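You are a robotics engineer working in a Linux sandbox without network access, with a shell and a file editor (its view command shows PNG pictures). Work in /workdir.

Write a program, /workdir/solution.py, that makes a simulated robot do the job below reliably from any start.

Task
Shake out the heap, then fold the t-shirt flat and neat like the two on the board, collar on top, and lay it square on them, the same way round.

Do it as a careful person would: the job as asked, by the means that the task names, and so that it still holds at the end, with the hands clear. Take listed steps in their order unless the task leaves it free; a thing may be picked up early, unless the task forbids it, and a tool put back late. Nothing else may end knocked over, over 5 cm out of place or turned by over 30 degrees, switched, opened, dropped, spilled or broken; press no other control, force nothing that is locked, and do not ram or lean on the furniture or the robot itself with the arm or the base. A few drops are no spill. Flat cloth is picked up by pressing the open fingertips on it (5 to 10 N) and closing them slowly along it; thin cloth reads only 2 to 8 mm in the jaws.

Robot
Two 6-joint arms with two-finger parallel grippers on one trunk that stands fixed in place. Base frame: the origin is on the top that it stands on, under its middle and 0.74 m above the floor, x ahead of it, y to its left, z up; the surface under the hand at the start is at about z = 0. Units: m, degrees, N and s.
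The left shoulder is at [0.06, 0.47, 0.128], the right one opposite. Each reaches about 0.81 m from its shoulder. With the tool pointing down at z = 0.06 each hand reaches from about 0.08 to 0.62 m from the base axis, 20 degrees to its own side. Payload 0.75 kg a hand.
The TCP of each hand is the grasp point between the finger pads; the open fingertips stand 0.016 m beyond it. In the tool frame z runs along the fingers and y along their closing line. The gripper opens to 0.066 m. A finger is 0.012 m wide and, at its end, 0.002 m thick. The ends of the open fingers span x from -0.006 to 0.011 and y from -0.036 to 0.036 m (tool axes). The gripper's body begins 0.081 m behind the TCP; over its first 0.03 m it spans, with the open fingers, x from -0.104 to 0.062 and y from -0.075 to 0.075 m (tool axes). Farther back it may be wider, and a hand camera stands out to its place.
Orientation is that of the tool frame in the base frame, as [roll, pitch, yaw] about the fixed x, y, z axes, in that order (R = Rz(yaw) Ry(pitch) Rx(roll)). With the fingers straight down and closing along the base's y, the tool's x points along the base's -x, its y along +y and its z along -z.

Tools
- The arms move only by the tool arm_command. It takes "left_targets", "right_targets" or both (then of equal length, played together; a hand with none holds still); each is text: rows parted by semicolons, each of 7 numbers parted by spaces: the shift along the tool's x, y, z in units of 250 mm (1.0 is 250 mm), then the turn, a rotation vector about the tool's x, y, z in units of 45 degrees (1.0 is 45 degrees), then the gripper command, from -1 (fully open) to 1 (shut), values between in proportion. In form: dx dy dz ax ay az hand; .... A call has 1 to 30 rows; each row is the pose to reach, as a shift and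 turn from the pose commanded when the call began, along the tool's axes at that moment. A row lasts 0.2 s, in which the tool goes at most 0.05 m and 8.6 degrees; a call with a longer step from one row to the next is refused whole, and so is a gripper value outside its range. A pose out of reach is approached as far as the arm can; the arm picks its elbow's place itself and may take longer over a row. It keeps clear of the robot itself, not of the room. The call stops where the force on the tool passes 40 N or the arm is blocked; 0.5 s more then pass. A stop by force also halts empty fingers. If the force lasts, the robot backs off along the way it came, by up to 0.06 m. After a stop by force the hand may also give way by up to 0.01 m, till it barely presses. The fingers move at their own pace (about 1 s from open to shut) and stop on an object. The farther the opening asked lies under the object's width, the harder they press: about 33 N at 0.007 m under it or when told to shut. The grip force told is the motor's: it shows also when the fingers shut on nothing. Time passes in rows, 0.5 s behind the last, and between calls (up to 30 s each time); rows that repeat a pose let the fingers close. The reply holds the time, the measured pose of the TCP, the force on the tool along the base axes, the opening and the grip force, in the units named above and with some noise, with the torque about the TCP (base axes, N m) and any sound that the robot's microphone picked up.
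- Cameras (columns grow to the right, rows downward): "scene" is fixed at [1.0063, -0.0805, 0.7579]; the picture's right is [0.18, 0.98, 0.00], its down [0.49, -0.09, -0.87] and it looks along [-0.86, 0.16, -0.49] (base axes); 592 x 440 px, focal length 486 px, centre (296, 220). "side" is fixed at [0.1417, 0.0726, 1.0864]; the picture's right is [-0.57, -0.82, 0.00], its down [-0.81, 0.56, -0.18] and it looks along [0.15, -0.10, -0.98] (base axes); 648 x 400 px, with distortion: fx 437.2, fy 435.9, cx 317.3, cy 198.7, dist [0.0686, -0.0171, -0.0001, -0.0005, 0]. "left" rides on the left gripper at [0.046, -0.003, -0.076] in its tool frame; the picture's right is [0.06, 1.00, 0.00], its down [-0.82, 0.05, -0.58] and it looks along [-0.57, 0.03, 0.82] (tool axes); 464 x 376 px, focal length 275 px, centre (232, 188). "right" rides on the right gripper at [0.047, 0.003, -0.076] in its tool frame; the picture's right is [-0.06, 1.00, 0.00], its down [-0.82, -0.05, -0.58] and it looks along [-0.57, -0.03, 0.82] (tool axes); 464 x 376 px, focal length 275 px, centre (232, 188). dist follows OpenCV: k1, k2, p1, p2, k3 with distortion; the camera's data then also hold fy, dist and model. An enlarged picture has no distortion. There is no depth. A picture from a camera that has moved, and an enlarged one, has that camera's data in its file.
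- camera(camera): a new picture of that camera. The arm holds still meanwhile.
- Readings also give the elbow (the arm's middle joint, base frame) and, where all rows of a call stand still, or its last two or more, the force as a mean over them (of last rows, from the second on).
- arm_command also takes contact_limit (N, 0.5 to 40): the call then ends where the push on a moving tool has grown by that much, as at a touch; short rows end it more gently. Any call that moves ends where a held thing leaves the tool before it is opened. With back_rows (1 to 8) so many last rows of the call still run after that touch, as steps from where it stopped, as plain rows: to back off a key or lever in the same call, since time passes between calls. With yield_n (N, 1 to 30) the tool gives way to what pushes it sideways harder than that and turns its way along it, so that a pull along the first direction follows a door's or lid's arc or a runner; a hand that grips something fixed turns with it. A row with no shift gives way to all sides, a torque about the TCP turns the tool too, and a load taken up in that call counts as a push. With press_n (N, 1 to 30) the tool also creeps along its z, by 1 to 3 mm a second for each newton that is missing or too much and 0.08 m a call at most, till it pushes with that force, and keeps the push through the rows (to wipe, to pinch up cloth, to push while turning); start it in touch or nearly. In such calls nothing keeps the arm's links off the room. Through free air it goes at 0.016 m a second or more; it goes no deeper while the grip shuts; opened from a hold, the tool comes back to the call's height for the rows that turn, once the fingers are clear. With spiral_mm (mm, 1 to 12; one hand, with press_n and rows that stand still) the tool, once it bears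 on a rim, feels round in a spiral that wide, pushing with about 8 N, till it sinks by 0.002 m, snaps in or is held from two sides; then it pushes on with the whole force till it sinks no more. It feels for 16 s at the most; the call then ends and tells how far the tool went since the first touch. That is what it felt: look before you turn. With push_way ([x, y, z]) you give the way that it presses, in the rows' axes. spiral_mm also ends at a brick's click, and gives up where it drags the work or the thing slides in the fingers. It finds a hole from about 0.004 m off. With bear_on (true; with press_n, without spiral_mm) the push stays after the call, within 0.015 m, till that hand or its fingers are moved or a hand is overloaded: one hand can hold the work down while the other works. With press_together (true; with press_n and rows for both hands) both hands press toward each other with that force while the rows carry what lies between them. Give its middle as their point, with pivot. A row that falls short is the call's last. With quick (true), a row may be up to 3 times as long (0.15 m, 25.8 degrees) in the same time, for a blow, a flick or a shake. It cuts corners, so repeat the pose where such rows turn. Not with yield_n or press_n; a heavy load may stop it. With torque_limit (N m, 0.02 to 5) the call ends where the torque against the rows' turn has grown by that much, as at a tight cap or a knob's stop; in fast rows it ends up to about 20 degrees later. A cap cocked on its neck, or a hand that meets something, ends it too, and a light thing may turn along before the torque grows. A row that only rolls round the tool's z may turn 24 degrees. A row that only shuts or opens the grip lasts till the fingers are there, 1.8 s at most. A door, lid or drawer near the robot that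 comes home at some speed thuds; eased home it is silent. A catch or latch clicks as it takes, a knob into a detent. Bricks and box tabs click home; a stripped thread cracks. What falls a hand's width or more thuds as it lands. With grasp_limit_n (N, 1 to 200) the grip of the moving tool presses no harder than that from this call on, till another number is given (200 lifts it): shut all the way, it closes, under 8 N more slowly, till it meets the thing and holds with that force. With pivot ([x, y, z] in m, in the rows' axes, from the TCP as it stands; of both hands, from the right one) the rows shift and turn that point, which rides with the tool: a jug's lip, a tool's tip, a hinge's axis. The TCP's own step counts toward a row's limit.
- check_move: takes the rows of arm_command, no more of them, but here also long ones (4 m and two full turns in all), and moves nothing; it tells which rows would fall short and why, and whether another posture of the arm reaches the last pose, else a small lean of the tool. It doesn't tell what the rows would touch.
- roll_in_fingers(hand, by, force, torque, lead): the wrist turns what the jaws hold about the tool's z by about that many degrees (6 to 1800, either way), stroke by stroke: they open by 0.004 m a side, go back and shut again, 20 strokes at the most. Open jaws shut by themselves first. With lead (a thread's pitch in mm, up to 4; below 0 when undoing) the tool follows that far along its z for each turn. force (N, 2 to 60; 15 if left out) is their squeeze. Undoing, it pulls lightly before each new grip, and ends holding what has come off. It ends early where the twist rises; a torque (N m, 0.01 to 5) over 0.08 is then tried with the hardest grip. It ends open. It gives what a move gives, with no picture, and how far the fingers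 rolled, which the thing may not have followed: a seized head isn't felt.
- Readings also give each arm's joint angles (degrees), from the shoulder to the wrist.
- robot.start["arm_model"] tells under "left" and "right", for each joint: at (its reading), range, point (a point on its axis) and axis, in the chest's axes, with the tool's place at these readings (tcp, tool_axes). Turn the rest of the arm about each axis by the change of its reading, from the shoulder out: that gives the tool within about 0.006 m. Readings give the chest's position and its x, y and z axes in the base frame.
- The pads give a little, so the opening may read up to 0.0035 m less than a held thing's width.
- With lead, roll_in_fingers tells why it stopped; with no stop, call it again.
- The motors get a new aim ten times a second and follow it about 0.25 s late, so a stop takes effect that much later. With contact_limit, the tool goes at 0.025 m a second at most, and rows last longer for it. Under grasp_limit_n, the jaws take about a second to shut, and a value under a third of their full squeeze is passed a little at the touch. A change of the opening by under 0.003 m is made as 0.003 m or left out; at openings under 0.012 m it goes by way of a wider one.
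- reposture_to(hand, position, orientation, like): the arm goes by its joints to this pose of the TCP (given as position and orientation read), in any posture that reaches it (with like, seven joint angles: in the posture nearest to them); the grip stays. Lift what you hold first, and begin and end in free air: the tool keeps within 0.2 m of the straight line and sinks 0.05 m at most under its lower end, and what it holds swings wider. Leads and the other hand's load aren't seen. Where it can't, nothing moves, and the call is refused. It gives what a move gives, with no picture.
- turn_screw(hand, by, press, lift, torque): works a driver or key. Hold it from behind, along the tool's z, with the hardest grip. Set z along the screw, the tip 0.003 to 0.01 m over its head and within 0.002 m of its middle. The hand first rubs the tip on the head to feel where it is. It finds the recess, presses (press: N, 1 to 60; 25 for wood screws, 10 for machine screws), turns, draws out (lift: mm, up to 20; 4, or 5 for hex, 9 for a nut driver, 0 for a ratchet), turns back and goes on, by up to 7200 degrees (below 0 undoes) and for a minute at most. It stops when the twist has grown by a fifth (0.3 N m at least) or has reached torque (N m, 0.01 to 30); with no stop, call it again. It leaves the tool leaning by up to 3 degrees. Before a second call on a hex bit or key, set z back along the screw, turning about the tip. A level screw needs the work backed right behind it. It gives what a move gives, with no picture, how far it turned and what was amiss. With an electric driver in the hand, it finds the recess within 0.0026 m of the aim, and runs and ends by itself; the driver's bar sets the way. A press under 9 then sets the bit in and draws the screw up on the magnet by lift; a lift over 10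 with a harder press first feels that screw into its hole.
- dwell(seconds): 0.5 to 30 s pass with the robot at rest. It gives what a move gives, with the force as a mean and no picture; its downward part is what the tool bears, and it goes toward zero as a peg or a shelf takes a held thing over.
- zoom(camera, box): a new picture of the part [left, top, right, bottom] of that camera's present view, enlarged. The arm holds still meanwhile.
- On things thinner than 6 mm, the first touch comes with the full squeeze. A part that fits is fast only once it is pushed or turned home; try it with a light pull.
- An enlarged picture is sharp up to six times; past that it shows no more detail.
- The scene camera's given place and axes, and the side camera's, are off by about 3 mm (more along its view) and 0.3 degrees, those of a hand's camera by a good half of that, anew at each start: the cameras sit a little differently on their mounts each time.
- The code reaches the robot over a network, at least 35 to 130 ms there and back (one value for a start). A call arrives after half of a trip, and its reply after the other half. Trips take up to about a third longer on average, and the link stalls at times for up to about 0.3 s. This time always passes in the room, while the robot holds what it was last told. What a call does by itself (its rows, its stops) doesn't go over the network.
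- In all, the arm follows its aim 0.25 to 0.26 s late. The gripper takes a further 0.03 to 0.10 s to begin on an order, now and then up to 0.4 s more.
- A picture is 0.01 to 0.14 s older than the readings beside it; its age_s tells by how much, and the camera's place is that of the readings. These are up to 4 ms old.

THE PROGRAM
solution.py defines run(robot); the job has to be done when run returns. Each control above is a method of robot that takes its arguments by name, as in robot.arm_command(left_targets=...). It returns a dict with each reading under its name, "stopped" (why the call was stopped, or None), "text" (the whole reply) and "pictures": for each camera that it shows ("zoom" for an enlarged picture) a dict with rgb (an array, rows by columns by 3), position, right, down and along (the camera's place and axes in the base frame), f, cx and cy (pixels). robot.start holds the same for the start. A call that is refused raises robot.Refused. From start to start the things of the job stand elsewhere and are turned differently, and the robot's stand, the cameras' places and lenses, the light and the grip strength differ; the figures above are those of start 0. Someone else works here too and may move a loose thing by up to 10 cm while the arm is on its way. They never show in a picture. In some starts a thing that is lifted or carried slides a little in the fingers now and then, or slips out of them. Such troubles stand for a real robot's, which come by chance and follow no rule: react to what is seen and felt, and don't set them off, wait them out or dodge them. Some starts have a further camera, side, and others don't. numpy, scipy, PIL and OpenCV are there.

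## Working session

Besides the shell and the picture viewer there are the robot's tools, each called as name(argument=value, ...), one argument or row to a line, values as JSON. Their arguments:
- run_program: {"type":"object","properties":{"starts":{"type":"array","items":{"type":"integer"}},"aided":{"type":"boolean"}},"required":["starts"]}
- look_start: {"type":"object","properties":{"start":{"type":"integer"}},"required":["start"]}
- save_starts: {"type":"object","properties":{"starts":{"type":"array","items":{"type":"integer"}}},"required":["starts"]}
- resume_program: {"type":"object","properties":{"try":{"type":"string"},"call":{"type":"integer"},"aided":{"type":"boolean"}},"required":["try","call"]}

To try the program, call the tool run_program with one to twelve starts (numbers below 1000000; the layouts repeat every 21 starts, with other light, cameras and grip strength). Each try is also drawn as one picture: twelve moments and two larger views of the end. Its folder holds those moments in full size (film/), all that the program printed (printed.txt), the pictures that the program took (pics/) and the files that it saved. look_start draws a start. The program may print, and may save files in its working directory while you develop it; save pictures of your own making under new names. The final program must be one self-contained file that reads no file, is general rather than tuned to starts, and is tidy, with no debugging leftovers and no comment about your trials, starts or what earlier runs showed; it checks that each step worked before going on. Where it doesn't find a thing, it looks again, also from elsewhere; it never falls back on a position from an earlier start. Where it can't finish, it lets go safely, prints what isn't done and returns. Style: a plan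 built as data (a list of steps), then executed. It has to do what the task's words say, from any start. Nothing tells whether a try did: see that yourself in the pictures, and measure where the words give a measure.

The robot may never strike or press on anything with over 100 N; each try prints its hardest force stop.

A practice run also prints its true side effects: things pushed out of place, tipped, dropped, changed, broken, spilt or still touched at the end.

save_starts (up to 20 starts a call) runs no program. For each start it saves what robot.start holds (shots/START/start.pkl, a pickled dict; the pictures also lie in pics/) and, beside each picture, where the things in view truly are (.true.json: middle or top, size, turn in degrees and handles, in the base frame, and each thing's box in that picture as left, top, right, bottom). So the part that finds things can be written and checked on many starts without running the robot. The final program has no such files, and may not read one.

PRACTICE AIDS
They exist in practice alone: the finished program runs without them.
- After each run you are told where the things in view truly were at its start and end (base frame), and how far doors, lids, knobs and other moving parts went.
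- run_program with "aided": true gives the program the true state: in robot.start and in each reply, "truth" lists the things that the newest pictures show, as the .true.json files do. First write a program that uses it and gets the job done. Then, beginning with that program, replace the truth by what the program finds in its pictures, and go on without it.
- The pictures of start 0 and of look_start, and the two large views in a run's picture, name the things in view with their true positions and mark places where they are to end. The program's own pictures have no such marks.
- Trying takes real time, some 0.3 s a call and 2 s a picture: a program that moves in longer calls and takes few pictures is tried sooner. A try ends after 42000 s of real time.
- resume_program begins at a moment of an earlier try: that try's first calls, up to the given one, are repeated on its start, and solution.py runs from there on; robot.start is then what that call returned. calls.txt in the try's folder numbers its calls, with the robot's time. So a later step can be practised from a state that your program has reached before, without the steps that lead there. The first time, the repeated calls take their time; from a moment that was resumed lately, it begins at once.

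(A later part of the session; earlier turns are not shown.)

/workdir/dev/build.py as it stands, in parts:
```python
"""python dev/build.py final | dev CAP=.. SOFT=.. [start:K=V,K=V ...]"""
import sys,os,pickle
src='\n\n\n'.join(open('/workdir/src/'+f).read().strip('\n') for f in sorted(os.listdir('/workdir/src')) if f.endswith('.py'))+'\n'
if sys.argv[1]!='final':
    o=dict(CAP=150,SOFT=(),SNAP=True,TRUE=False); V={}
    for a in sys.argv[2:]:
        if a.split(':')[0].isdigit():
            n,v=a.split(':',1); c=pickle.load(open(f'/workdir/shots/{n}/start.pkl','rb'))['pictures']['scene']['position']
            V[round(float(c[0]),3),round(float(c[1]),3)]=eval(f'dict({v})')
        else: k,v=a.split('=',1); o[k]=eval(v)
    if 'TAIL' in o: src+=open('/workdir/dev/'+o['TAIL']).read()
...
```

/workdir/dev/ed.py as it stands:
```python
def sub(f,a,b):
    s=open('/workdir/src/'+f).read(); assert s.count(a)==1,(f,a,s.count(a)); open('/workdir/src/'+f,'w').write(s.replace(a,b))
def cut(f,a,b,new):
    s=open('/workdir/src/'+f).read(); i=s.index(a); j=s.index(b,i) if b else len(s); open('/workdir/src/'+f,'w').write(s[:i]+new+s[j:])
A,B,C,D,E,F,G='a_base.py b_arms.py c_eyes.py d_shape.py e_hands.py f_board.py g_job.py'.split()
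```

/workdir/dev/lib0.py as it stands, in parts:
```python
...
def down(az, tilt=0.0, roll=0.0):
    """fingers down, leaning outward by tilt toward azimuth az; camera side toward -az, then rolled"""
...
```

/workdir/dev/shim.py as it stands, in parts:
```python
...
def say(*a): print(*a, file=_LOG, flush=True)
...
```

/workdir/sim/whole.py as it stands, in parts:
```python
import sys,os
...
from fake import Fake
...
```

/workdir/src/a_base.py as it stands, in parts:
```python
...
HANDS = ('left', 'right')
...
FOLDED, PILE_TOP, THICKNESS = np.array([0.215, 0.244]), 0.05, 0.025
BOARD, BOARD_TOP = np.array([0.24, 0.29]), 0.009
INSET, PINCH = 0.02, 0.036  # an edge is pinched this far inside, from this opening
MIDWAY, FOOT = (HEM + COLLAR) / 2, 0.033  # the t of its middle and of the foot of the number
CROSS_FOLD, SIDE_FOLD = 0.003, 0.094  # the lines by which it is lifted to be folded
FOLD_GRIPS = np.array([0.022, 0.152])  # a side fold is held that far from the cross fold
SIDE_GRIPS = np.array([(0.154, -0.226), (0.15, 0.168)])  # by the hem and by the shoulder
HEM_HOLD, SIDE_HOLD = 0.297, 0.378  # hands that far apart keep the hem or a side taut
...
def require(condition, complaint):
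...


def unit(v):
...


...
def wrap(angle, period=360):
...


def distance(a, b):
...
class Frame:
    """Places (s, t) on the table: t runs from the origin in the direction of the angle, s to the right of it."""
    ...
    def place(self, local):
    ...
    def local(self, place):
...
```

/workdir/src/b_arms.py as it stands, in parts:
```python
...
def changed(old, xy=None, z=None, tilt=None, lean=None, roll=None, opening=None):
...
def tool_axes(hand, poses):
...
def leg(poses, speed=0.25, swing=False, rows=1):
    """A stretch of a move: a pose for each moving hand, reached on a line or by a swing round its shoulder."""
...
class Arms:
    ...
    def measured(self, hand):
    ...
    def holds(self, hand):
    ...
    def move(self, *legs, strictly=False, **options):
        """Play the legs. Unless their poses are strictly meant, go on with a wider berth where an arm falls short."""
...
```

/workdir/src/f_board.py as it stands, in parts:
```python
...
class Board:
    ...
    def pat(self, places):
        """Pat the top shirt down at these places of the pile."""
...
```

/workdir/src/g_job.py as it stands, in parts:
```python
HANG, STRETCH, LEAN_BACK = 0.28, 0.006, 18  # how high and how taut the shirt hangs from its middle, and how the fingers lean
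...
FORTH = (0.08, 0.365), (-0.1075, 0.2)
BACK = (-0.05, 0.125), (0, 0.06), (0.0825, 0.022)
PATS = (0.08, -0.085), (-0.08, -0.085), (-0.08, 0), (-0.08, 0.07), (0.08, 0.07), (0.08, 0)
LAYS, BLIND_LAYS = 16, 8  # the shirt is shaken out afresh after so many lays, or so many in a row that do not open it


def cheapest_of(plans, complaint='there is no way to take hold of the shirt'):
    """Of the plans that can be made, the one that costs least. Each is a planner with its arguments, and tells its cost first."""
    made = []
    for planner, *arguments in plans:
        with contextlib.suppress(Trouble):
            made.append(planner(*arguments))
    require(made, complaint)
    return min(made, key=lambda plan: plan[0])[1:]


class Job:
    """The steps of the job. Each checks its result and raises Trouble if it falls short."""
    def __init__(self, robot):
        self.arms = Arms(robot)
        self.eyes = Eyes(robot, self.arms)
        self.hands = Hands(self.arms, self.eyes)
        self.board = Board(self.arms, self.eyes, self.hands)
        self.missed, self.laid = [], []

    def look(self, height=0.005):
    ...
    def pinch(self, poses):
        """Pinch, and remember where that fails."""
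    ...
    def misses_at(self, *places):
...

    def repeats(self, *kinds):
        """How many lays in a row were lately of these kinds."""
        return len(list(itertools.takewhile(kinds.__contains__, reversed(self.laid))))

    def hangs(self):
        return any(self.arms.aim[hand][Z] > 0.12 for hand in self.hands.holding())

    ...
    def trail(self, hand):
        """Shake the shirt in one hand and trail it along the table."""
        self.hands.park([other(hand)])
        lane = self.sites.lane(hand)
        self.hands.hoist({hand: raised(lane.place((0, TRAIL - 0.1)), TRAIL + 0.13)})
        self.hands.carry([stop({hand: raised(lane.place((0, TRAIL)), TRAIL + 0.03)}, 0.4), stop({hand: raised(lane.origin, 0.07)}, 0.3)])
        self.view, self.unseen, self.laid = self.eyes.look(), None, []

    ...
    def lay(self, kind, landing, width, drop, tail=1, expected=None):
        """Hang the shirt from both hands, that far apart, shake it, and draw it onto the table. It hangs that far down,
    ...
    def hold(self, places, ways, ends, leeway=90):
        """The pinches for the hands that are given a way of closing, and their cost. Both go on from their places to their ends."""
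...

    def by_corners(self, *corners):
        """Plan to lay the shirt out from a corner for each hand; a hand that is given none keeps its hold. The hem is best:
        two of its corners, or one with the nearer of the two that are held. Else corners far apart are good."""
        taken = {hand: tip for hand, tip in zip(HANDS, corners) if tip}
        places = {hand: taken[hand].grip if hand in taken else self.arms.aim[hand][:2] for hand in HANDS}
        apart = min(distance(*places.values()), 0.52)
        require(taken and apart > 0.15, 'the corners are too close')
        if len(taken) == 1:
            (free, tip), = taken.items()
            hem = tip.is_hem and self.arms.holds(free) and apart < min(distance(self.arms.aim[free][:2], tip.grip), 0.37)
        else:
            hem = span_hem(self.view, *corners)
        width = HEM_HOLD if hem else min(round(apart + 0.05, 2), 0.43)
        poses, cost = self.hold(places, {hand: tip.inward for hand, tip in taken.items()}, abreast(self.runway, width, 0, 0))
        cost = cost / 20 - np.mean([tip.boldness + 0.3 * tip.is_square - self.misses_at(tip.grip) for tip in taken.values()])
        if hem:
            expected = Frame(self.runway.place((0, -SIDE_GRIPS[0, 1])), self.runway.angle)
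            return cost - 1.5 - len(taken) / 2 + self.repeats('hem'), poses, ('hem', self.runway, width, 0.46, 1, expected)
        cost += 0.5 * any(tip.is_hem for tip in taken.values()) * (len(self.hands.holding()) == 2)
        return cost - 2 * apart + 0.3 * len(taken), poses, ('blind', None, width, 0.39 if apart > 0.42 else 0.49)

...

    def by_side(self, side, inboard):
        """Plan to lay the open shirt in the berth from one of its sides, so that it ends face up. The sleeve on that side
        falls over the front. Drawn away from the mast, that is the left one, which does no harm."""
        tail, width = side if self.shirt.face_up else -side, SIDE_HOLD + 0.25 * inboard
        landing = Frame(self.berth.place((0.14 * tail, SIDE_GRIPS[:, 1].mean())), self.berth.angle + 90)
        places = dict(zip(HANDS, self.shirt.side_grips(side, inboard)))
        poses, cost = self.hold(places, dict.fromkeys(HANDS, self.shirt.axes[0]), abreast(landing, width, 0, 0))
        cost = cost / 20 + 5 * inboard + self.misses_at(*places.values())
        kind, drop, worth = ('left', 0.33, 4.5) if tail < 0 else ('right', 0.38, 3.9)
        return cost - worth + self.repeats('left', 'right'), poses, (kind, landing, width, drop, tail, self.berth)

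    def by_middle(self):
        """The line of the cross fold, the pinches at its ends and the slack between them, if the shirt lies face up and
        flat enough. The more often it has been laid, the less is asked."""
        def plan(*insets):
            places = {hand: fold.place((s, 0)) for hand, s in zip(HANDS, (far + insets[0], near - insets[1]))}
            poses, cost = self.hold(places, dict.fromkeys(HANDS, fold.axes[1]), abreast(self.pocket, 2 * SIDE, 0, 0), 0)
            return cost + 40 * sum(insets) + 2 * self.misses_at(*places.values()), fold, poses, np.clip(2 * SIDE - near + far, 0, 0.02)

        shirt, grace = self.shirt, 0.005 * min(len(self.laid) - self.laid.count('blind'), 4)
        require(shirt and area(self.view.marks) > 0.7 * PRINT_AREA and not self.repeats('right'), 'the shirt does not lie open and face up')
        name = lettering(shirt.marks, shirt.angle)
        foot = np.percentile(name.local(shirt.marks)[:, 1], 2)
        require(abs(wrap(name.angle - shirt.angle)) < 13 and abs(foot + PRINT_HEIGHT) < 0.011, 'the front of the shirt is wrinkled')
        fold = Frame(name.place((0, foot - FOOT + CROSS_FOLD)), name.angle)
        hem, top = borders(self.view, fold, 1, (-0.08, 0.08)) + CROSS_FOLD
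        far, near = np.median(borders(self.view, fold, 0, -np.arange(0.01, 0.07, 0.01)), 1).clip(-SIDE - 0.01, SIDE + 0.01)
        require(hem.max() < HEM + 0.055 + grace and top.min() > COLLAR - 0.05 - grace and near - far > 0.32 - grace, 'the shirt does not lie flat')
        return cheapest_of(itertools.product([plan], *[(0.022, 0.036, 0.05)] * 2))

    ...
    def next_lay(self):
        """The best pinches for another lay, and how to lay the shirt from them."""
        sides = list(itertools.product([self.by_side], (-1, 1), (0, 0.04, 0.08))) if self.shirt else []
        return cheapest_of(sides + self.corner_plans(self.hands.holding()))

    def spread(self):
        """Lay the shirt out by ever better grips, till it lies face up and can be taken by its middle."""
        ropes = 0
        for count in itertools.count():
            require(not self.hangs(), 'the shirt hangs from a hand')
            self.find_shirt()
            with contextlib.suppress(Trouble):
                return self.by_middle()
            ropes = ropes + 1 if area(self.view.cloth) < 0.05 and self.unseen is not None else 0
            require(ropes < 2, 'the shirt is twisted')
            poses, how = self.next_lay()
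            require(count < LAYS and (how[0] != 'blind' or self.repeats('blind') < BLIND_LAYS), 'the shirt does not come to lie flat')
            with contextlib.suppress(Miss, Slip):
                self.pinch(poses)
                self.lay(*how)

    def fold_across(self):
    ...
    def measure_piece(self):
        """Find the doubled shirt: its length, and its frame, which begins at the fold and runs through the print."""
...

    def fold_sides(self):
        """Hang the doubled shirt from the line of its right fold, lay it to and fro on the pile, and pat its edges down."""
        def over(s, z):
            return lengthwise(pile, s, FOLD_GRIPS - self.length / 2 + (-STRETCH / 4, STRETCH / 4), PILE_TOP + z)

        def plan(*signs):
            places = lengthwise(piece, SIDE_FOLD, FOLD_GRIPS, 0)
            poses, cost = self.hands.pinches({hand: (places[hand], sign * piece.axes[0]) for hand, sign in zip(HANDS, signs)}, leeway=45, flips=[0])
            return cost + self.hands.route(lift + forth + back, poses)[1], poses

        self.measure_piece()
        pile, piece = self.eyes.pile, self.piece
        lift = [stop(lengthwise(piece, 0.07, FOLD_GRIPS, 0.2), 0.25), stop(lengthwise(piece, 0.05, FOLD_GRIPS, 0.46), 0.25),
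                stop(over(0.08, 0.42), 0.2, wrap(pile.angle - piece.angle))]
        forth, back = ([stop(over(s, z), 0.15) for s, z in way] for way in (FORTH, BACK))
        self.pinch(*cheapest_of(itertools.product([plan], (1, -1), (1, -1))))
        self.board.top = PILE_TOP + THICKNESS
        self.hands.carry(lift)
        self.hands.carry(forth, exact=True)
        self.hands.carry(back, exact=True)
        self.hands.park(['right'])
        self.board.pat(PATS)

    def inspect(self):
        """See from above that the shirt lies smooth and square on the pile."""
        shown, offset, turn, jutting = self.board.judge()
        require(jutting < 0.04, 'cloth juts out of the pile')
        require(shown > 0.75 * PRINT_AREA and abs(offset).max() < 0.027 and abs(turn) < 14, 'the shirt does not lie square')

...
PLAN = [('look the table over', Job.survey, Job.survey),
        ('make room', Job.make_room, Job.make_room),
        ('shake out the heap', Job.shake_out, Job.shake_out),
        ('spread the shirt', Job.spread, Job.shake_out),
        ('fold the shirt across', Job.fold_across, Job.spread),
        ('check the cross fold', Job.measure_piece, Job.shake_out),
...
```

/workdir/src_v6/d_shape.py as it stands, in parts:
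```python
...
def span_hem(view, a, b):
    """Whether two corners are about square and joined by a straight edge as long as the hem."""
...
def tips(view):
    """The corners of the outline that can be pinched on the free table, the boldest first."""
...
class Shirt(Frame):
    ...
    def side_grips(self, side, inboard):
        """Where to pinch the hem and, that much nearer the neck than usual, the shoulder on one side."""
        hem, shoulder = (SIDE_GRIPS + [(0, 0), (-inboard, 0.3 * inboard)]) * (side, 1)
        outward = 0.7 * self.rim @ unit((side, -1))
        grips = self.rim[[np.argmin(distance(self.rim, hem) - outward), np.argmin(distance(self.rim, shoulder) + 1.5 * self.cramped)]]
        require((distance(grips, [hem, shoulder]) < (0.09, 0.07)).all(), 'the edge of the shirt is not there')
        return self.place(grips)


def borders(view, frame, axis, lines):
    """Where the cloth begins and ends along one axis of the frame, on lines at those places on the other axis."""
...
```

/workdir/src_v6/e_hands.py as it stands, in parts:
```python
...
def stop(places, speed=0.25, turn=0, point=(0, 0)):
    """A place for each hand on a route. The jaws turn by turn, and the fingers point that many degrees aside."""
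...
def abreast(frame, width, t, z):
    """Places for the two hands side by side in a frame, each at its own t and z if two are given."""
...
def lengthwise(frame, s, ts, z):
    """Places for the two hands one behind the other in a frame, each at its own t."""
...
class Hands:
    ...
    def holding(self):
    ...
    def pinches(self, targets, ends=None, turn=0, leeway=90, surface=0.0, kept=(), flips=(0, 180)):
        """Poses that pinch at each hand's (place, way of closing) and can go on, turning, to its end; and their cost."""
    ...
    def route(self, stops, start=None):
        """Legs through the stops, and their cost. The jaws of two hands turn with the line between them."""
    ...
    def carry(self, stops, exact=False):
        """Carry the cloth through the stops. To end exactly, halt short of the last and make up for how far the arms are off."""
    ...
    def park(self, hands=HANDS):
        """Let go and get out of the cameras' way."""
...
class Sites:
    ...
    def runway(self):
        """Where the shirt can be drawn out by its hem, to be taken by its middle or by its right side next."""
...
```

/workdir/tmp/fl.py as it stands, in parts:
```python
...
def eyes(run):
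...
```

```bash
cd /workdir; cat src/d_shape.py; for l in 75 72; do echo == $l; grep -E "LAY|CHOICE next|MIDDLE|TROUBLE|^==" runs/019_start$l/log.txt | sed 's/by_corners://g; s/the shirt //; s/, /,/g' | grep -v "does not lie open" | cut -c1-175 | head -44; done
```

```text
def inside(polygon, points):
    """How deep the points lie in a polygon and its mirror image."""
    contour = polygon.astype(np.float32)
    return np.array([cv2.pointPolygonTest(contour, (abs(float(s)), float(t)), True) for s, t in points])


SAMPLES = lattice(0.31, 0.29, 0.0125)
IN_BODY = inside(np.vstack([BODY, (-0.1, 0.2), (-0.1, HEM)]), SAMPLES)
IN_SLEEVE = inside(SLEEVE, SAMPLES) > 0
SLEEVE_SWING = (distance(np.column_stack([abs(SAMPLES[:, 0]), SAMPLES[:, 1]]), (0.15, 0.125)) < 0.135) & (abs(SAMPLES[:, 0]) > 0.135)
WEIGHTS = np.select([IN_BODY > 0, IN_SLEEVE, SLEEVE_SWING, IN_BODY > -0.06], [1, 0.6, 0, -1])


class Tip:
    """A corner of the cloth: where to pinch it, the way into the cloth, how far it stands out, and its two straight edges.
    Only the hem has square corners with two long edges."""

    def __init__(self, grip, inward, boldness=0.0, edges=((0, 0), (0, 0))):
        self.grip, self.inward, self.boldness = grip, inward, boldness
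        self.skew, self.leg = abs(unit(edges).prod(0).sum()), distance(edges, 0).min()
        self.is_square = self.skew < 0.27 and self.leg > 0.06
        self.is_hem = self.is_square and self.leg > 0.135


def span_hem(view, a, b):
    """Whether two corners are about square and joined by a straight edge as long as the hem."""
    depths = lookup(view.depth, np.linspace(a.grip, b.grip, 12)[1:-1])
    straight = depths.min() > 0.006 and depths.max() < 0.045
    return straight and max(a.skew, b.skew) < 0.42 and min(a.leg, b.leg) > 0.075 and 0.225 < distance(a.grip, b.grip) < 0.33


def straight_start(line):
    """The longest straight stretch at the start of a line."""
    for end in range(8, len(line)):
        if from_segment(line[:end], line[0], line[end]).max() > 0.011:
            return line[end - 1] - line[0]
    return line[-1] - line[0]


def tips(view):
    """The corners of the outline that can be pinched on the free table, the boldest first."""
    edge = outline(depth_in(view.depth > 0.004) > -0.004)[::2]
    cloth = GRID[::2, ::2][view.cloth[::2, ::2]]
    apart = distance(edge[:, None], cloth)
    boldness = sum(0.5 - (apart < radius).sum(1) * (2 * CELL) ** 2 / (np.pi * radius ** 2) for radius in (0.04, 0.08))
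    places, found = [], []
    for i in np.argsort(-boldness):
        if boldness[i] > 0.12 and all(distance(edge[i], place) > 0.07 for place in places):
            places.append(edge[i])
            inward = unit(cloth[apart[i] < 0.05].mean(0) - edge[i])
            grips = edge[i] + np.outer(INSET + np.arange(0, 0.031, 0.005), inward)
            edges = [straight_start(np.roll(edge, -i, 0)), straight_start(np.roll(edge, -i - 1, 0)[::-1])]
            found += [Tip(grip, inward, boldness[i], edges) for grip in grips[lookup(view.room, grips) > 0.012][:1]]
    return found


class Shirt(Frame):
    """The shirt's pattern laid over a view, and how well it fits. It is sought near a frame, if one is given.
    The part that would lie in the unseen region is known to be gathered or folded in."""

    def __init__(self, view, near, unseen):
        evidence = cv2.GaussianBlur((view.cloth * 1.0 - view.bare) * ~unseen, (0, 0), 2)
        used = WEIGHTS != 0

        def rate(place):
            return lookup(evidence, place(SAMPLES[used])) @ WEIGHTS[used] / (WEIGHTS[used] > 0).sum()

        def fitted(frame):
            frame, _ = best_frame(rate, frame.origin, frame.angle + np.arange(-15, 16, 3), 0.048, 0.012)
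            return best_frame(rate, frame.origin, frame.angle + np.arange(-3, 3.1, 1), 0.009, 0.003)

        def merit(fit):
            frame, rating = fit
            return rating + (np.clip(3 * frame.local(self.marks.mean(0))[1], -0.15, 0.15) if self.face_up else 0)

        self.marks = GRID[view.marks]
        self.face_up = area(view.marks) > 0.0005
        first = fitted(near or best_frame(rate, view.middle, range(0, 360, 10), 0.06, 0.02)[0])
        turned = fitted(Frame(first[0].place((0, HEM + COLLAR)), first[0].angle + 180))
        frame, _ = first if merit(first) + 0.15 * (near is not None) >= merit(turned) else turned
        super().__init__(frame.origin, frame.angle)
        places = self.place(SAMPLES)
        cloth, bare = lookup(view.cloth, places), lookup(view.bare, places)
        counted = ~lookup(unseen, places)
        body = (IN_BODY > 0) & counted
        self.shown = body.sum() / (IN_BODY > 0).sum() + 0.3 * (near is not None)
        self.lacking = (bare & body).sum() / body.sum()
        self.covered = (cloth & body).sum() / body.sum()
        self.stray = (cloth & (lookup(view.room, places) > 0) & counted & (IN_BODY < -0.015) & ~SLEEVE_SWING).sum() / body.sum()
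        rim = abs(view.depth - INSET + 0.004) < 0.002
        self.rim, self.cramped = self.local(GRID[rim]), np.maximum(0.05 - view.room[rim], 0)

    def is_open(self):
        return self.shown > 0.82 and self.lacking < 0.2 and self.covered > 0.7 and self.stray < 0.03

    def side_grips(self, side, inboard):
        """Where to pinch the hem and, that much nearer the neck than usual, the shoulder on one side."""
        hem, shoulder = (SIDE_GRIPS + [(0, 0), (-inboard, 0.3 * inboard)]) * (side, 1)
        outward = 0.7 * self.rim @ unit((side, -1))
        grips = self.rim[[np.argmin(distance(self.rim, hem) - outward), np.argmin(distance(self.rim, shoulder) + 1.5 * self.cramped)]]
        require((distance(grips, [hem, shoulder]) < (0.09, 0.07)).all(), 'the edge of the shirt is not there')
        return self.place(grips)


def borders(view, frame, axis, lines):
    """Where the cloth begins and ends along one axis of the frame, on lines at those places on the other axis."""
    along = np.arange(-0.3, 0.3, 0.001)
    covered = lookup(view.cloth, frame.origin + along[:, None, None] * frame.axes[axis] + np.outer(lines, frame.axes[1 - axis]))
    return np.array([along[covered.argmax(0)], along[::-1][covered[::-1].argmax(0)]])


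def lettering(marks, about):
    """The frame of the print, which is turned by about that angle: along its line of letters, and over the number below."""
    def line(angle):
        ts = marks @ heading(angle)
        return ts[ts >= np.median(ts)]

    angle = min(about + np.arange(-40, 40.1, 0.5), key=lambda angle: line(angle).std())
    s, t = Frame((0, 0), angle).local(marks).T
    level = np.percentile(line(angle), (2, 98)).mean()
    number = s[t <= max(level - 0.02, t.min())]
    return Frame(Frame((0, 0), angle).place((np.percentile(number, (2, 98)).mean(), level)), angle)
== 75
== look the table over t=0 n=0
== make room t=1 n=3
== shake out the heap t=1 n=3
== spread t=31 n=22
  CHOICE next_lay [(-0.9,'-,o'),(-0.7,'-,o')] []
  LAY n=26 t=40 blind (0.43,0.49)
  CHOICE next_lay [(-1.2,'q,-'),(-1.0,'-,q'),(-0.8,'-,q'),(-0.8,'q,-')] []
  LAY n=33 t=57 blind (0.43,0.49)
  CHOICE next_lay [(-1.1,'q,-'),(-0.7,'-,q'),(-0.5,'-,o'),(-0.1,'o,-')] []
  LAY n=40 t=73 blind (0.43,0.49)
  CHOICE next_lay [(-1.1,'q,-'),(-0.7,'-,q'),(-0.3,'-,o'),(-0.1,'o,-')] []
  LAY n=47 t=89 blind (np.float64(0.43),0.49)
  CHOICE next_lay [(-0.7,'o,-'),(-0.5,'-,o'),(-0.4,'o,-'),(-0.3,'-,o')] []
  LAY n=54 t=109 blind (np.float64(0.4),0.49)
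  CHOICE next_lay [(-1.1,'q,-'),(-0.7,'-,q'),(-0.3,'o,-'),(-0.2,'-,o')] []
  LAY n=61 t=126 blind (np.float64(0.4),0.49)
  TROUBLE is twisted spread:1314/soft:1566/require:58
== shake out the heap t=136 n=67
== spread t=157 n=81
  CHOICE next_lay [(-1.1,'-,q'),(-0.5,'-,o'),(-0.4,'-,o'),(999,'-,o re too close')] []
  LAY n=86 t=167 blind (0.43,0.39)
  CHOICE next_lay [(-0.7,'-,o'),(-0.7,'H,-'),(-0.2,'o,-'),(999,'-,H or the hands')] []
  LAY n=93 t=184 blind (0.43,0.49)
  CHOICE next_lay [(-1.1,'q,-'),(-0.6,'-,o'),(-0.6,'-,o'),(-0.6,'o,-')] []
  LAY n=100 t=202 blind (0.43,0.39)
  CHOICE next_lay [(-0.7,'H,-'),(999,'-,H or the hands'),(999,'-,q or the hands'),(999,'H,q or the hands')] []
  LAY n=107 t=217 blind (0.43,0.39)
  CHOICE next_lay [(-1.1,'q,-'),(-0.6,'-,o'),(-0.6,'-,o'),(-0.6,'o,-')] []
  LAY n=114 t=232 blind (0.43,0.39)
  CHOICE next_lay [(-2.4,'H,-'),(-0.7,'H,-'),(999,'-,H or the hands'),(999,'-,H or the hands')] ['H,H or the hands','H,H  would cross']
  LAY n=121 t=248 hem (0.297,0.46,1)
  CHOICE next_lay [(-1.0,'-,o'),(-1.0,'o,-'),(-0.6,'H,-'),(-0.3,'-,o')] []
  LAY n=128 t=263 blind (np.float64(0.41),0.49)
  CHOICE next_lay [(-1.1,'q,-'),(-0.7,'-,o'),(-0.4,'-,o'),(-0.3,'o,-')] []
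  LAY n=135 t=278 blind (0.43,0.49)
  CHOICE next_lay [(-2.6,'-,H'),(-0.5,'-,o'),(-0.4,'H,-'),(-0.3,'-,o')] []
  LAY n=142 t=293 hem (0.297,0.46,1)
  MIDDLE the front of is wrinkled
  CHOICE next_lay [(-0.5,'q,o'),(-0.2,'o,q'),(-0.1,'o,o'),(-0.1,'o,q')] ['by_side:-1,0 or the hands','by_side:-1,0.04 e free table','by_side:-1,0.08 or the hands','by_side:1,0
  LAY n=154 t=316 blind (0.43,0.49)
  CHOICE next_lay [(-1.2,'q,-'),(-0.7,'-,o'),(-0.6,'-,o'),(-0.6,'o,-')] []
  LAY n=161 t=332 blind (0.43,0.39)
  CHOICE next_lay [(-0.8,'q,-'),(-0.7,'H,-'),(-0.3,'-,o'),(-0.0,'o,-')] []
  LAY n=168 t=347 blind (np.float64(0.31),0.49)
== 72
== look the table over t=0 n=0
== make room t=1 n=3
== shake out the heap t=1 n=3
== spread t=22 n=16
  CHOICE next_lay [(-0.7,'o,-'),(-0.6,'q,-'),(-0.4,'o,-')] []
  LAY n=22 t=32 blind (0.43,0.49)
  CHOICE next_lay [(-1.1,'-,q'),(-1.1,'q,-'),(-0.7,'q,-'),(999,'-,q re too close')] []
  LAY n=29 t=51 blind (0.43,0.39)
  CHOICE next_lay [(-0.7,'-,o'),(-0.7,'H,-'),(-0.6,'-,o'),(-0.5,'o,-')] []
  LAY n=36 t=69 blind (0.43,0.39)
  CHOICE next_lay [(-0.9,'o,-'),(-0.7,'-,o'),(-0.3,'o,-'),(999,'-,o or the hands')] []
  LAY n=44 t=86 blind (0.43,0.39)
  CHOICE next_lay [(-0.9,'o,-'),(-0.6,'-,o'),(-0.5,'-,o'),(-0.3,'o,-')] []
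  LAY n=51 t=102 blind (0.43,0.49)
  CHOICE next_lay [(-0.7,'o,-'),(-0.4,'-,o'),(999,'-,o re too close'),(999,'o,- re too close')] []
  LAY n=58 t=120 blind (np.float64(0.4),0.49)
  TROUBLE is twisted spread:1314/soft:1566/require:58
== shake out the heap t=129 n=64
== spread t=164 n=85
  CHOICE next_lay [(-1.2,'-,q'),(-0.8,'-,q'),(-0.6,'-,o'),(-0.6,'-,o')] []
  LAY n=89 t=174 blind (0.43,0.49)
  CHOICE next_lay [(-1.1,'-,q'),(-0.7,'H,-'),(-0.5,'q,-'),(999,'-,H or the hands')] []
  LAY n=96 t=194 blind (0.43,0.39)
  CHOICE next_lay [(-1.2,'q,-'),(-0.8,'-,o'),(-0.7,'-,o'),(-0.6,'o,-')] []
  LAY n=103 t=214 blind (0.43,0.39)
  CHOICE next_lay [(-3.2,'H,H'),(-2.7,'H,-'),(-0.9,'-,H'),(-0.9,'H,-')] ['H,H  would cross']
  LAY n=112 t=234 hem (0.297,0.46,1)
== fold across t=246 n=120
== check the cross fold t=267 n=131
== fetch the board t=271 n=135
== fold the sides under on the pile t=347 n=184
== check on the pile t=393 n=206
  TROUBLE cloth juts out of the pile inspect:1379/soft:1566/require:58
== make room t=399 n=213
== shake out the heap t=492 n=266
  TROUBLE a pinch caught no cloth shake_out:1194/pick_up:1180/pinch:1154/pinch:741
== shake out the heap t=498 n=273
== spread t=538 n=293
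  CHOICE next_lay [(-0.9,'o,-'),(-0.7,'o,-'),(-0.7,'o,-'),(-0.2,'o,-')] []
  LAY n=298 t=550 blind (0.43,0.39)
  CHOICE next_lay [(-1.2,'-,q'),(-1.1,'q,-'),(-0.8,'-,q'),(-0.8,'q,-')] []
  LAY n=305 t=564 blind (0.43,0.39)
  CHOICE next_lay [(-1.2,'q,-'),(-0.7,'-,o'),(-0.6,'-,o'),(-0.6,'o,-')] []
  LAY n=312 t=579 blind (0.43,0.39)
```

```bash
cd /workdir; cat > /tmp/e3.py <<'E'
from ed import *
sub(A,"CROSS_FOLD, SIDE_FOLD = 0.003, 0.094  # the lines by which it is lifted to be folded","SIDE_FOLD, FOOT_OF_PILE = 0.094, -0.117  # the line by which it is lifted onto the pile, and where its cross fold belongs there")
sub(A,"INSET, PINCH = 0.02, 0.036  # an edge is pinched this far inside, from this opening\n","INSET, PINCH = 0.02, 0.036  # an edge is pinched this far inside, from this opening\nFOUR_LAYERS = 0.00355  # the jaws stay that far open on a pinch of the doubled shirt\n")
sub(D,"""        self.grip, self.inward, self.boldness = grip, inward, boldness
""","""        self.grip, self.inward, self.boldness, self.ways = grip, inward, boldness, unit(edges)
""")
sub(D,"abs(unit(edges).prod(0).sum())","abs(self.ways[0] @ self.ways[1])")
sub(G,'''

def cheapest_of(''','''

def streak(history, *kinds):
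    """How many of the last entries in a row are of these kinds."""
    return len(list(itertools.takewhile(kinds.__contains__, reversed(history))))


def cheapest_of(''')
cut(G,"    def repeats(self","    def hangs(","")
sub(G,"self.missed, self.laid = [], []","self.missed, self.laid, self.takers = [], [], []")
sub(G,"self.view, self.unseen, self.laid = self.eyes.look(), None, []","self.view, self.unseen, self.laid, self.takers = self.eyes.look(), None, [], []")
cut(G,"    def by_corners(","    def by_side(",'''    def by_corners(self, corners, inboard):
        """Plan to lay the shirt out from a corner for each hand; a hand that is given none keeps its hold. The hem is best:
        two of its corners, or one with the nearer of the two that are held. The right hand may take it short of its corner.
        Else corners far apart are good, but one hand must not do all the taking, which twists the shirt."""
        taken = {hand: tip for hand, tip in zip(HANDS, corners) if tip}
        places = {hand: taken[hand].grip if hand in taken else self.arms.aim[hand][:2] for hand in HANDS}
        apart = min(distance(*places.values()), 0.52)
        require(taken and apart > 0.15, 'the corners are too close')
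        if len(taken) == 1:
            (free, tip), = taken.items()
            hem = tip.is_hem and self.arms.holds(free) and apart < min(distance(self.arms.aim[free][:2], tip.grip), 0.37)
        else:
            hem = span_hem(self.view, *corners)
        if inboard:
            require(hem and 'right' in taken, 'that is not the hem')
            places['right'] = places['right'] + inboard * max(taken['right'].ways, key=(places['left'] - places['right']).dot)
        width = HEM_HOLD - inboard if hem else min(round(apart + 0.05, 2), 0.43)
        landing = Frame(self.runway.place((-inboard / 2, 0)), self.runway.angle)
        poses, cost = self.hold(places, {hand: tip.inward for hand, tip in taken.items()}, abreast(landing, width, 0, 0))
        cost = cost / 20 - np.mean([tip.boldness + 0.3 * tip.is_square - self.misses_at(places[hand]) for hand, tip in taken.items()])
        if hem:
            expected = Frame(self.runway.place((0, -SIDE_GRIPS[0, 1])), self.runway.angle)
            return cost - 1.5 - len(taken) / 2 + 8 * inboard + streak(self.laid, 'hem'), poses, ('hem', landing, width, 0.46, 1, expected)
        cost += 0.5 * any(tip.is_hem for tip in taken.values()) * (len(self.hands.holding()) == 2)
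        cost += 0.45 * max(streak(self.takers, list(taken)) - 1, 0)
        return cost - 2 * apart + 0.3 * len(taken), poses, ('blind', None, width, 0.39 if apart > 0.42 else 0.49)

    def corner_plans(self, holding):
        corners = [tip for tip in tips(self.view) if all(distance(tip.grip, self.arms.aim[hand][:2]) > 0.1 for hand in holding)][:6]
        pairs = [pair for pair in itertools.permutations(corners, 2) if not holding or len(holding) == 2 and span_hem(self.view, *pair)]
        pairs += [(None, tip) if hand == 'left' else (tip, None) for hand in holding for tip in corners]
        return list(itertools.product([self.by_corners], pairs, INBOARD))

''')
sub(G,"LAYS, BLIND_LAYS = 16, 8 ","INBOARD = 0, 0.04, 0.08  # the right hand cannot always reach a corner, and then pinches that far from it\nLAYS, BLIND_LAYS = 16, 8 ")
sub(G,"itertools.product([self.by_side], (-1, 1), (0, 0.04, 0.08))","itertools.product([self.by_side], (-1, 1), INBOARD)")
sub(G,"return cost - worth + self.repeats('left', 'right'), poses,","return cost - worth + streak(self.laid, 'left', 'right') + 1.5 * streak(self.laid, kind), poses,")
sub(G,"not self.repeats('right')","not streak(self.laid, 'right')")
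sub(G,"self.repeats('blind')","streak(self.laid, 'blind')")
sub(G,"""                self.pinch(poses)
                self.lay(*how)""","""                self.pinch(poses)
                self.takers.append(list(poses))
                self.lay(*how)""")
sub(G,"""        fold = Frame(name.place((0, foot - FOOT + CROSS_FOLD)), name.angle)
        hem, top = borders(self.view, fold, 1, (-0.08, 0.08)) + CROSS_FOLD
""","""        middle = Frame(name.place((0, foot - FOOT)), name.angle)
        hem, top = borders(self.view, middle, 1, (-0.08, 0.08))
        fold = Frame(middle.place((0, np.clip(np.mean([hem, top]) - 0.002, -0.022, 0.003))), middle.angle)
""")
cut(G,"    def fold_sides(","    def inspect(",'''    def pinch_through(self, spot):
        """While the right hand has too little for all four layers, smooth the cloth out again and pinch close by."""
        for shift in (0.008, -0.008, 0.016):
            self.arms.move(leg({'right': self.arms.aim['right']}, rows=2))
            if self.arms.reading['right_opening'] > FOUR_LAYERS:
                return
            self.arms.move(leg({'right': changed(self.arms.aim['right'], opening=PINCH)}), press_n=7)
            self.pinch({'right': changed(spot, xy=spot[:2] + shift * self.piece.axes[1])})

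    def fold_sides(self):
        """Hang the doubled shirt from the line of its right fold, lay it to and fro on the pile, and pat its edges down."""
        def ways(grips):
            def over(s, z):
                return lengthwise(pile, s, grips + FOOT_OF_PILE + (-STRETCH / 4, STRETCH / 4), PILE_TOP + z)

            lift = [stop(lengthwise(piece, 0.07, grips, 0.2), 0.25), stop(lengthwise(piece, 0.05, grips, 0.46), 0.25),
                    stop(over(0.08, 0.42), 0.2, wrap(pile.angle - piece.angle))]
            return lift, *([stop(over(s, z), 0.15) for s, z in way] for way in (FORTH, BACK))

        def plan(*signs):
            places = lengthwise(piece, SIDE_FOLD, FOLD_GRIPS, 0)
            poses, cost = self.hands.pinches({hand: (places[hand], sign * piece.axes[0]) for hand, sign in zip(HANDS, signs)}, leeway=45, flips=[0])
            return cost + self.hands.route(sum(ways(FOLD_GRIPS), []), poses)[1], poses

        self.measure_piece()
        pile, piece = self.eyes.pile, self.piece
        poses, = cheapest_of(itertools.product([plan], (1, -1), (1, -1)))
        self.pinch(poses)
        self.pinch_through(poses['right'])
        self.board.top = PILE_TOP + THICKNESS
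        lift, forth, back = ways(piece.local([self.arms.aim[hand][:2] for hand in HANDS])[:, 1])
        self.hands.carry(lift)
        self.hands.carry(forth, exact=True)
        self.hands.carry(back, exact=True)
        self.hands.park(['right'])
        self.board.pat(PATS)

''')
sub(G,"jutting < 0.04","jutting < 0.012")
sub(G,"abs(offset).max() < 0.027 and","all(abs(offset) < (0.027, 0.04)) and")
E
PYTHONPATH=dev python /tmp/e3.py; grep -n "CROSS_FOLD\|repeats\|self.length" src/*.py tmp/reh.py | cut -c1-200; grep -n "by_corners\|by_side\|fold_sides\|pinch" tmp/reh.py | cut -c1-220
```

```text
src/g_job.py:242:        self.piece, self.length = Frame(frame.place((0, fold)), frame.angle), top - fold
src/g_job.py:243:        require(abs(self.length - FOLDED[1]) < 0.022 and abs(skew) < 10, 'the shirt is not doubled square')
45:            try: job.laid=[]; ok.append(job.by_side(sd,ib))
48:        c,poses,how=min(ok,key=lambda p:p[0]); out.append(f'{len(ok)}{how[0][0]}{how[2]:.3f}'); job.hands.pinch(poses,None); job.lay(*how)
51:        c,poses,how=job.by_corners(*tips); job.hands.pinch(poses,None); job.lay(*how)
62:    if 'cloth' in MODE: stage('Z',lambda:(job.fold_sides(),A.move(*job.hands.release(['left']),G['leg']({'left':G['LOOKOUT']},.5,swing=True)),out.append(str((A.aim['left']-G['LOOKOUT']).round()[3:6]))))
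```

```bash
cd /workdir; sed -i 's/job.by_corners(\*tips)/job.by_corners(tips,0)/' tmp/reh.py; sed -n 8,24p tmp/reh.py | cut -c1-200; cat > dev/p22.py <<'E'


def p_tests(job):
    if not TESTS or getattr(job, 'tested', 0): return
    job.tested = 1
    A, H, piece = job.arms, job.hands, job.piece
    sets = list(itertools.product((4, 7, 12), (0, 1), (0.036, 0.055)))
    np.random.RandomState(int(abs(piece.origin[0]) * 1e6) % 100000).shuffle(sets)
    for (force, slow, wide), (t, s) in zip(sets, itertools.product((0.10, 0.14, 0.18), (0.035, -0.01, -0.055, -0.1))):
        try:
            p = changed(H.pinches({'right': (piece.place((s, t)), piece.axes[0])}, leeway=45)[0]['right'], opening=wide)
            first = A.aim['right'][Z] > 0.15
            up = [leg({'right': changed(p, z=0.15)}, 0.7, swing=True)] if first else [leg({'right': changed(A.aim['right'], z=0.05)}, 0.3), leg({'right': changed(p, z=0.05)}, 0.3)]
            A.move(*up, leg({'right': changed(p, z=p[Z] + 0.035)}, 0.4))
            down = changed(p, xy=2 * p[:2] - A.measured('right')[:2], z=p[Z] + 0.006)
            steps = [o for o in np.arange(wide - 0.005, 0.012, -0.005)] if slow else []
            A.move(leg({'right': down}, 0.1), leg({'right': down}, 0.1, rows=4), *(leg({'right': changed(down, opening=o)}, 0.1) for o in steps + [0]), press_n=force)
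            fz, t0 = A.reading['right_contact_force'][2], A.reading['time_s']
            A.move(leg({'right': A.aim['right']}, rows=2))
            say(f"  TEST F={force} slow={slow} wide={wide} s={s} t={t} op={A.reading['right_opening'] * 1000:.1f} gf={A.reading['right_grip_force']:.0f} fz={fz} lean={np.degrees(np.arccos(-tool_axes('right', p[None])[0, 2, 2])):.0f} time={t0}")
            A.move(leg({'right': changed(A.aim['right'], opening=wide)}), press_n=7)
        except Trouble as e: say('  TESTFAIL', s, t, e)
    job.measure_piece()
Job.p_tests = p_tests
PLAN.insert(6, ('test', p_tests, Job.shake_out))
_fs = Job.fold_sides
def fold_sides(job):
    G = globals(); G['PINCH'] = ZWIDE
    try: _fs(job)
    finally: G['PINCH'] = 0.036
Job.fold_sides = fold_sides
_pt = Job.pinch_through
def pt(job, spot):
    _pt(job, spot); globals()['PINCH'] = 0.036
Job.pinch_through = pt
TESTS, ZWIDE = True, 0.036
E
python dev/build.py dev CAP=20 >/dev/null; (MODE="cloth board" python tmp/reh.py 0 1 2 3 4 5 6 7 8 9 10 > tmp/r1.txt 2>&1 &  MODE="cloth board" python tmp/reh.py 11 12 13 14 15 16 17 18 19 20 > tmp/r2.txt 2>&1; wait); cat tmp/r1.txt tmp/r2.txt | sed 's/:\[[a-z_, ]*\]\[[^]]*\]\[[^]]*\]//g' | cut -c1-200
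```

```text
    def __init__(s,n): s.start=pickle.load(open(f"/workdir/shots/{n}/start.pkl",'rb'))
    def camera(s,camera): return s.start
def one(n):
    G=build(eval(os.environ.get('OVER','{}'))); out=[]; globals().update({k:G[k] for k in('Frame','HANDS','Trouble')})
    job=G['Job'](Rob(n)); A=job.arms; job.hands.park=lambda *a:0; job.survey(); del job.hands.park; S=job.sites; worst=[9,'']; room0=A.room; rows_n=[0]
    def send(rows,options):
        allr={h:rows.get(h,np.tile(A.aim[h],(len(next(iter(rows.values()))),1))) for h in HANDS}; rows_n[0]+=len(allr['left'])+1.5
        for nm,g in [(h,G['clearance'](h,rows[h],A.room)) for h in rows]+[('gap',G['gap_between'](allr))]:
            if g.min()<worst[0]: p=allr.get(nm,allr['left'])[g.argmin()]; worst[:]=g.min(),f"{nm[0]}:{[f.name for f in traceback.extract_stack()[-4:-2]]}{p[:3].round(2)}{p[3:6].round().astype(int)}".r
        for h,p in rows.items(): A.aim[h]=p[-1].copy()
        return True
    A.send=send; A.measured=lambda h:A.aim[h]; A.holds=lambda h:A.aim[h][6]==0; job.eyes.has_moved=lambda *a:False; job.eyes.look=lambda *a:type('V',(),{'cloth':0})
    job.view=None; ch=job.hands.cheapest; why=['']
    def ch2(o):
        try: return ch(o)
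        except Trouble:
            why[0]=' '.join(f"{h[0]}{p[0,:3].round(2)} {G['clearance'](h,p,A.room).max()*1000:.0f}/{G['clearance'](h,p,[]).max()*1000:.0f} r{abs(p[:,5]).min():.0f}" for h,(p,c) in o.items()); raise
0 X 25 | fetch 5 x3 | [0. 0. 0.] | Z 3 | back -21l x5 | [ 0.012 -0.007] -12
1 X 24 | fetch 7 x4 | [0. 0. 0.] | Z 6 | back -21l x4 | [ 0.001 -0.   ] -20
2 X 28 | fetch 7 x5 | [0. 0. 0.] | Z 5 | back -21l x4 | [-0.002 -0.005] -17
3 X 24 | fetch 21 x3 | [0. 0. 0.] | Z 0 | back -21l x5 | [-0.007  0.003] -4
4 X 13 | fetch 21 x4 | [0. 0. 0.] | Z 7 | back -21l x4 | [0.009 0.002] -3
5 X 9 | fetch 21 x4 | [0. 0. 0.] | Z 2 | back -21l x5 | [0.003 0.004] -6
6 X 25 | fetch 21 x4 | [0. 0. 0.] | Z -2r | back -21l x3 | [ 0.002 -0.003] -6
7 X 20 | fetch 21 x3 | [0. 0. 0.] | Z 3 | back -21l x3 | [-0.003 -0.004] -1
8 X 16 | fetch -1l x6 | [0. 0. 0.] | Z 0 | back -21l x4 | [ 0.008 -0.005] -13
9 X 19 | fetch 21 x6 | [0. 0. 0.] | Z 6 | back -21l x6 | [-0.013 -0.009] -7
10 X -1r | fetch 5 x3 | [0. 0. 0.] | Z -1r | back -21l x3 | [ 0.002 -0.012] -4
11 X 11 | fetch 21 x3 | [0. 0. 0.] | Z 4 | back -21l x3 | [0.001 0.001] -2
12 X 18 | fetch 21 x3 | [0. 0. 0.] | Z 4 | back -21l x4 | [-0.    0.01] -1
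13 X 9 | fetch 17 x5 | [0. 0. 0.] | Z 8 | back -21l x5 | [0.006 0.005] -13
14 X 25 | fetch 15 x5 | [0. 0. 0.] | Z 1 | back -21l x5 | [-0.004  0.004] -4
15 X 26 | fetch 18 x4 | [0. 0. 0.] | Z -1l | back -21l x6 | [-0.006 -0.006] -9
16 X 21 | fetch 3 x5 | [0. 0. 0.] | Z 6 | back -21l x8 | [-0.003 -0.007] -12
17 X -1r | fetch 21 x4 | [0. 0. 0.] | Z -1r | back -21l x4 | [-0.003 -0.001] -17
18 X 3 | fetch 2 x4 | [0. 0. 0.] | Z 4 | back -21l x4 | [ 0.007 -0.003] -13
19 X 13 | fetch 21 x3 | [0. 0. 0.] | Z 3 | back -21l x4 | [0.007 0.01 ] -8
20 X -0r | fetch 8 x3 | [0. 0. 0.] | Z 6 | back -21l x3 | [ 0.007 -0.005] -2
```

save_starts(
  starts=[85,86,89,93,94,96,97,99,101,102,103],
)

```text
shots/85: start.pkl, pics/000_scene.true.json, pics/000_right.true.json, pics/000_left.true.json, pics/000_side.true.json
shots/86: start.pkl, pics/000_scene.true.json, pics/000_right.true.json, pics/000_left.true.json, pics/000_side.true.json
shots/89: start.pkl, pics/000_scene.true.json, pics/000_right.true.json, pics/000_left.true.json, pics/000_side.true.json
shots/93: start.pkl, pics/000_scene.true.json, pics/000_right.true.json, pics/000_left.true.json, pics/000_side.true.json
shots/94: start.pkl, pics/000_scene.true.json, pics/000_right.true.json, pics/000_left.true.json, pics/000_side.true.json
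shots/96: start.pkl, pics/000_scene.true.json, pics/000_right.true.json, pics/000_left.true.json, pics/000_side.true.json
shots/97: start.pkl, pics/000_scene.true.json, pics/000_right.true.json, pics/000_left.true.json, pics/000_side.true.json
shots/99: start.pkl, pics/000_scene.true.json, pics/000_right.true.json, pics/000_left.true.json, pics/000_side.true.json
shots/101: start.pkl, pics/000_scene.true.json, pics/000_right.true.json, pics/000_left.true.json, pics/000_side.true.json
shots/102: start.pkl, pics/000_scene.true.json, pics/000_right.true.json, pics/000_left.true.json, pics/000_side.true.json
shots/103: start.pkl, pics/000_scene.true.json, pics/000_right.true.json, pics/000_left.true.json, pics/000_side.true.json
```

```bash
cd /workdir; python dev/build.py dev CAP=200 >/dev/null; MODE="lays" python tmp/reh.py 0 5 10 12 18 19 2>&1 | sed 's/:\[[a-z_, ]*\]\[[^]]*\]\[[^]]*\]//g' | cut -c1-200; python dev/build.py dev CAP=200 "SOFT=('measure_piece','inspect')" "TAIL='p22.py'"; timeout 560 python sim/whole.py 2 1 "SOFT=('measure_piece','inspect')" 2>&1 | tail -8 | cut -c1-200; grep -E "TEST|TROUBLE|^==|Error" tmp/w/log.txt | cut -c1-150 | head -40
```

```text
0 H 10 | 3r0.378 | Hup 11 | 3l0.378 | Hdn 7 | 6l0.378 | Bup 7 | 6l0.378 | Bdn 7 | HX 20
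5 H 6 | 2r0.378 | Hup 4 | 2l0.378 | Hdn 6 | 6l0.378 | Bup 6 | 6l0.378 | Bdn 17 | HX -1r
10 H 13 | 3r0.378 | Hup 3 | 3l0.378 | Hdn 4 | 6l0.378 | Bup -2r | 6l0.378 | Bdn 15 | HX -1r
12 H -1r | 2r0.388 | Hup 1 | 2l0.388 | Hdn 3 | 6l0.378 | Bup -1r | 4l0.378 | Bdn 3 | HX 8
18 H 2 | 2r0.378 | Hup -3l | 2l0.378 | Hdn -2r | 3r0.378 | Bup 2 | 3l0.378 | Bdn -2r | HX 8
19 H 0 | 3r0.378 | Hup 14 | 3l0.378 | Hdn 1 | 6l0.378 | Bup 1 | 6l0.378 | Bdn 14 | HX 18
1704 lines
soft: the shirt is not doubled square
t=208 n=148 Could not test: the shirt is not seen.
t=209 n=151 Could not shake out the heap: the shirt is not seen.
t=209 n=154 Could not shake out the heap: the shirt is not seen.
t=209 n=157 Could not shake out the heap: the shirt is not seen.
Not done: shake out the heap, spread the shirt, fold the shirt across, check the cross fold, test, fetch the board, fold the sides under on the pile, check the shirt on the pile, put the board back.
t=210 calls=160 wall=1 min
[(13.4, 'JOINT JUMP left [-66.  11.  84.  -7.  73.  24.] [-66.  42.  38.  -8.  84.  27.]'), (58.9, 'JOINT JUMP right [ 44.  26.  48.   2.  14. -56.] [  40.   26.   50.   49.   19. -101.]'), (59.1, 'JO
== look the table over t=0 n=0
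== make room t=1 n=3
== shake out the heap t=1 n=3
== spread the shirt t=26 n=22
== fold the shirt across t=112 n=82
== check the cross fold t=126 n=93
== test t=129 n=97
  TEST F=12 slow=1 wide=0.055 s=0.035 t=0.1 op=6.2 gf=10 fz=9.2 lean=nan time=134.28
  TEST F=4 slow=0 wide=0.036 s=-0.01 t=0.1 op=4.6 gf=10 fz=4.6 lean=18 time=140.28
  TEST F=4 slow=1 wide=0.036 s=-0.055 t=0.1 op=5.0 gf=10 fz=3.8 lean=27 time=146.52
  TEST F=12 slow=1 wide=0.036 s=-0.1 t=0.1 op=3.8 gf=10 fz=3.9 lean=36 time=152.76
  TEST F=7 slow=0 wide=0.036 s=0.035 t=0.14 op=3.4 gf=10 fz=4.0 lean=18 time=158.68
  TEST F=7 slow=1 wide=0.055 s=-0.01 t=0.14 op=5.0 gf=10 fz=7.7 lean=27 time=165.5
  TEST F=12 slow=0 wide=0.036 s=-0.055 t=0.14 op=4.2 gf=10 fz=11.1 lean=36 time=171.5
  TEST F=7 slow=0 wide=0.055 s=-0.1 t=0.14 op=7.4 gf=10 fz=2.2 lean=45 time=177.5
  TEST F=4 slow=0 wide=0.055 s=0.035 t=0.18 op=5.4 gf=10 fz=7.3 lean=27 time=183.98
  TEST F=7 slow=1 wide=0.036 s=-0.01 t=0.18 op=3.8 gf=10 fz=7.9 lean=36 time=190.5
  TEST F=12 slow=0 wide=0.055 s=-0.055 t=0.18 op=6.2 gf=10 fz=5.0 lean=45 time=196.3
  TEST F=4 slow=1 wide=0.055 s=-0.1 t=0.18 op=0.0 gf=10 fz=4.6 lean=45 time=203.6
  TROUBLE the shirt is not seen p_tests:1546/w:1610/w:1610/measure_piece:1400/look:1202/look:533
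== shake out the heap t=209 n=149
  TROUBLE the shirt is not seen shake_out:1250/pick_up:1232/look:1202/look:533
== shake out the heap t=209 n=152
  TROUBLE the shirt is not seen shake_out:1250/pick_up:1232/look:1202/look:533
== shake out the heap t=209 n=155
  TROUBLE the shirt is not seen shake_out:1250/pick_up:1232/look:1202/look:533
```

```bash
cd /workdir; sed -i 's/(0.035, -0.01, -0.055, -0.1)/(0.135, 0.055, 0.017, -0.02)/; s/(0.10, 0.14, 0.18)/(0.09, 0.13, 0.17)/' dev/p22.py; python dev/build.py dev CAP=200 "SOFT=('measure_piece','inspect')" "TAIL='p22.py'"; timeout 560 python sim/whole.py 2 1 "SOFT=('measure_piece','inspect')" 2>&1 | tail -8 | cut -c1-200; grep -E "TROUBLE|^==|Error|JUDGE" tmp/w/log.txt | cut -c1-150 | head -24; grep -A3 "pinch_through\|/pt/" tmp/w/log.txt | grep -E "^\[| r p=" | cut -c1-170 | head
```

```text
1704 lines
soft: the front of the shirt does not show
soft: the shirt is not doubled square
soft: the front of the shirt does not show
soft: the shirt is not doubled square
soft: the shirt does not lie square
Done.
t=271 calls=210 wall=1 min
[(13.4, 'JOINT JUMP left [-66.  11.  84.  -7.  73.  24.] [-66.  42.  38.  -8.  84.  27.]'), (58.9, 'JOINT JUMP right [ 44.  26.  48.   2.  14. -56.] [  40.   26.   50.   49.   19. -101.]'), (59.1, 'JO
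== look the table over t=0 n=0
== make room t=1 n=3
== shake out the heap t=1 n=3
== spread the shirt t=26 n=22
== fold the shirt across t=112 n=82
== check the cross fold t=126 n=93
== test t=129 n=97
== fetch the board t=208 n=149
== fold the sides under on the pile t=208 n=151
== check the shirt on the pile t=244 n=175
  JUDGE n=177 shown=0.32 off=[-0.054, -0.01] turn=0.0 jut=0.000
== put the board back t=250 n=181
[160 t=215.0 w=37 cpu=0.00] arm_command pt/pinch_through/play right_targets=2
     r p=[0.3199, -0.0389, 0.015] o=[180.0, 0.0, 148.8] F=[-1.3, -3.6, 2.3] op=0.0066 gf=10.0 q=[59, 37, 76, 0, 67, 90]
[161 t=219.6 w=37 cpu=0.09] arm_command fold_sides/carry/play left_targets=20 right_targets=20 quick=True
```

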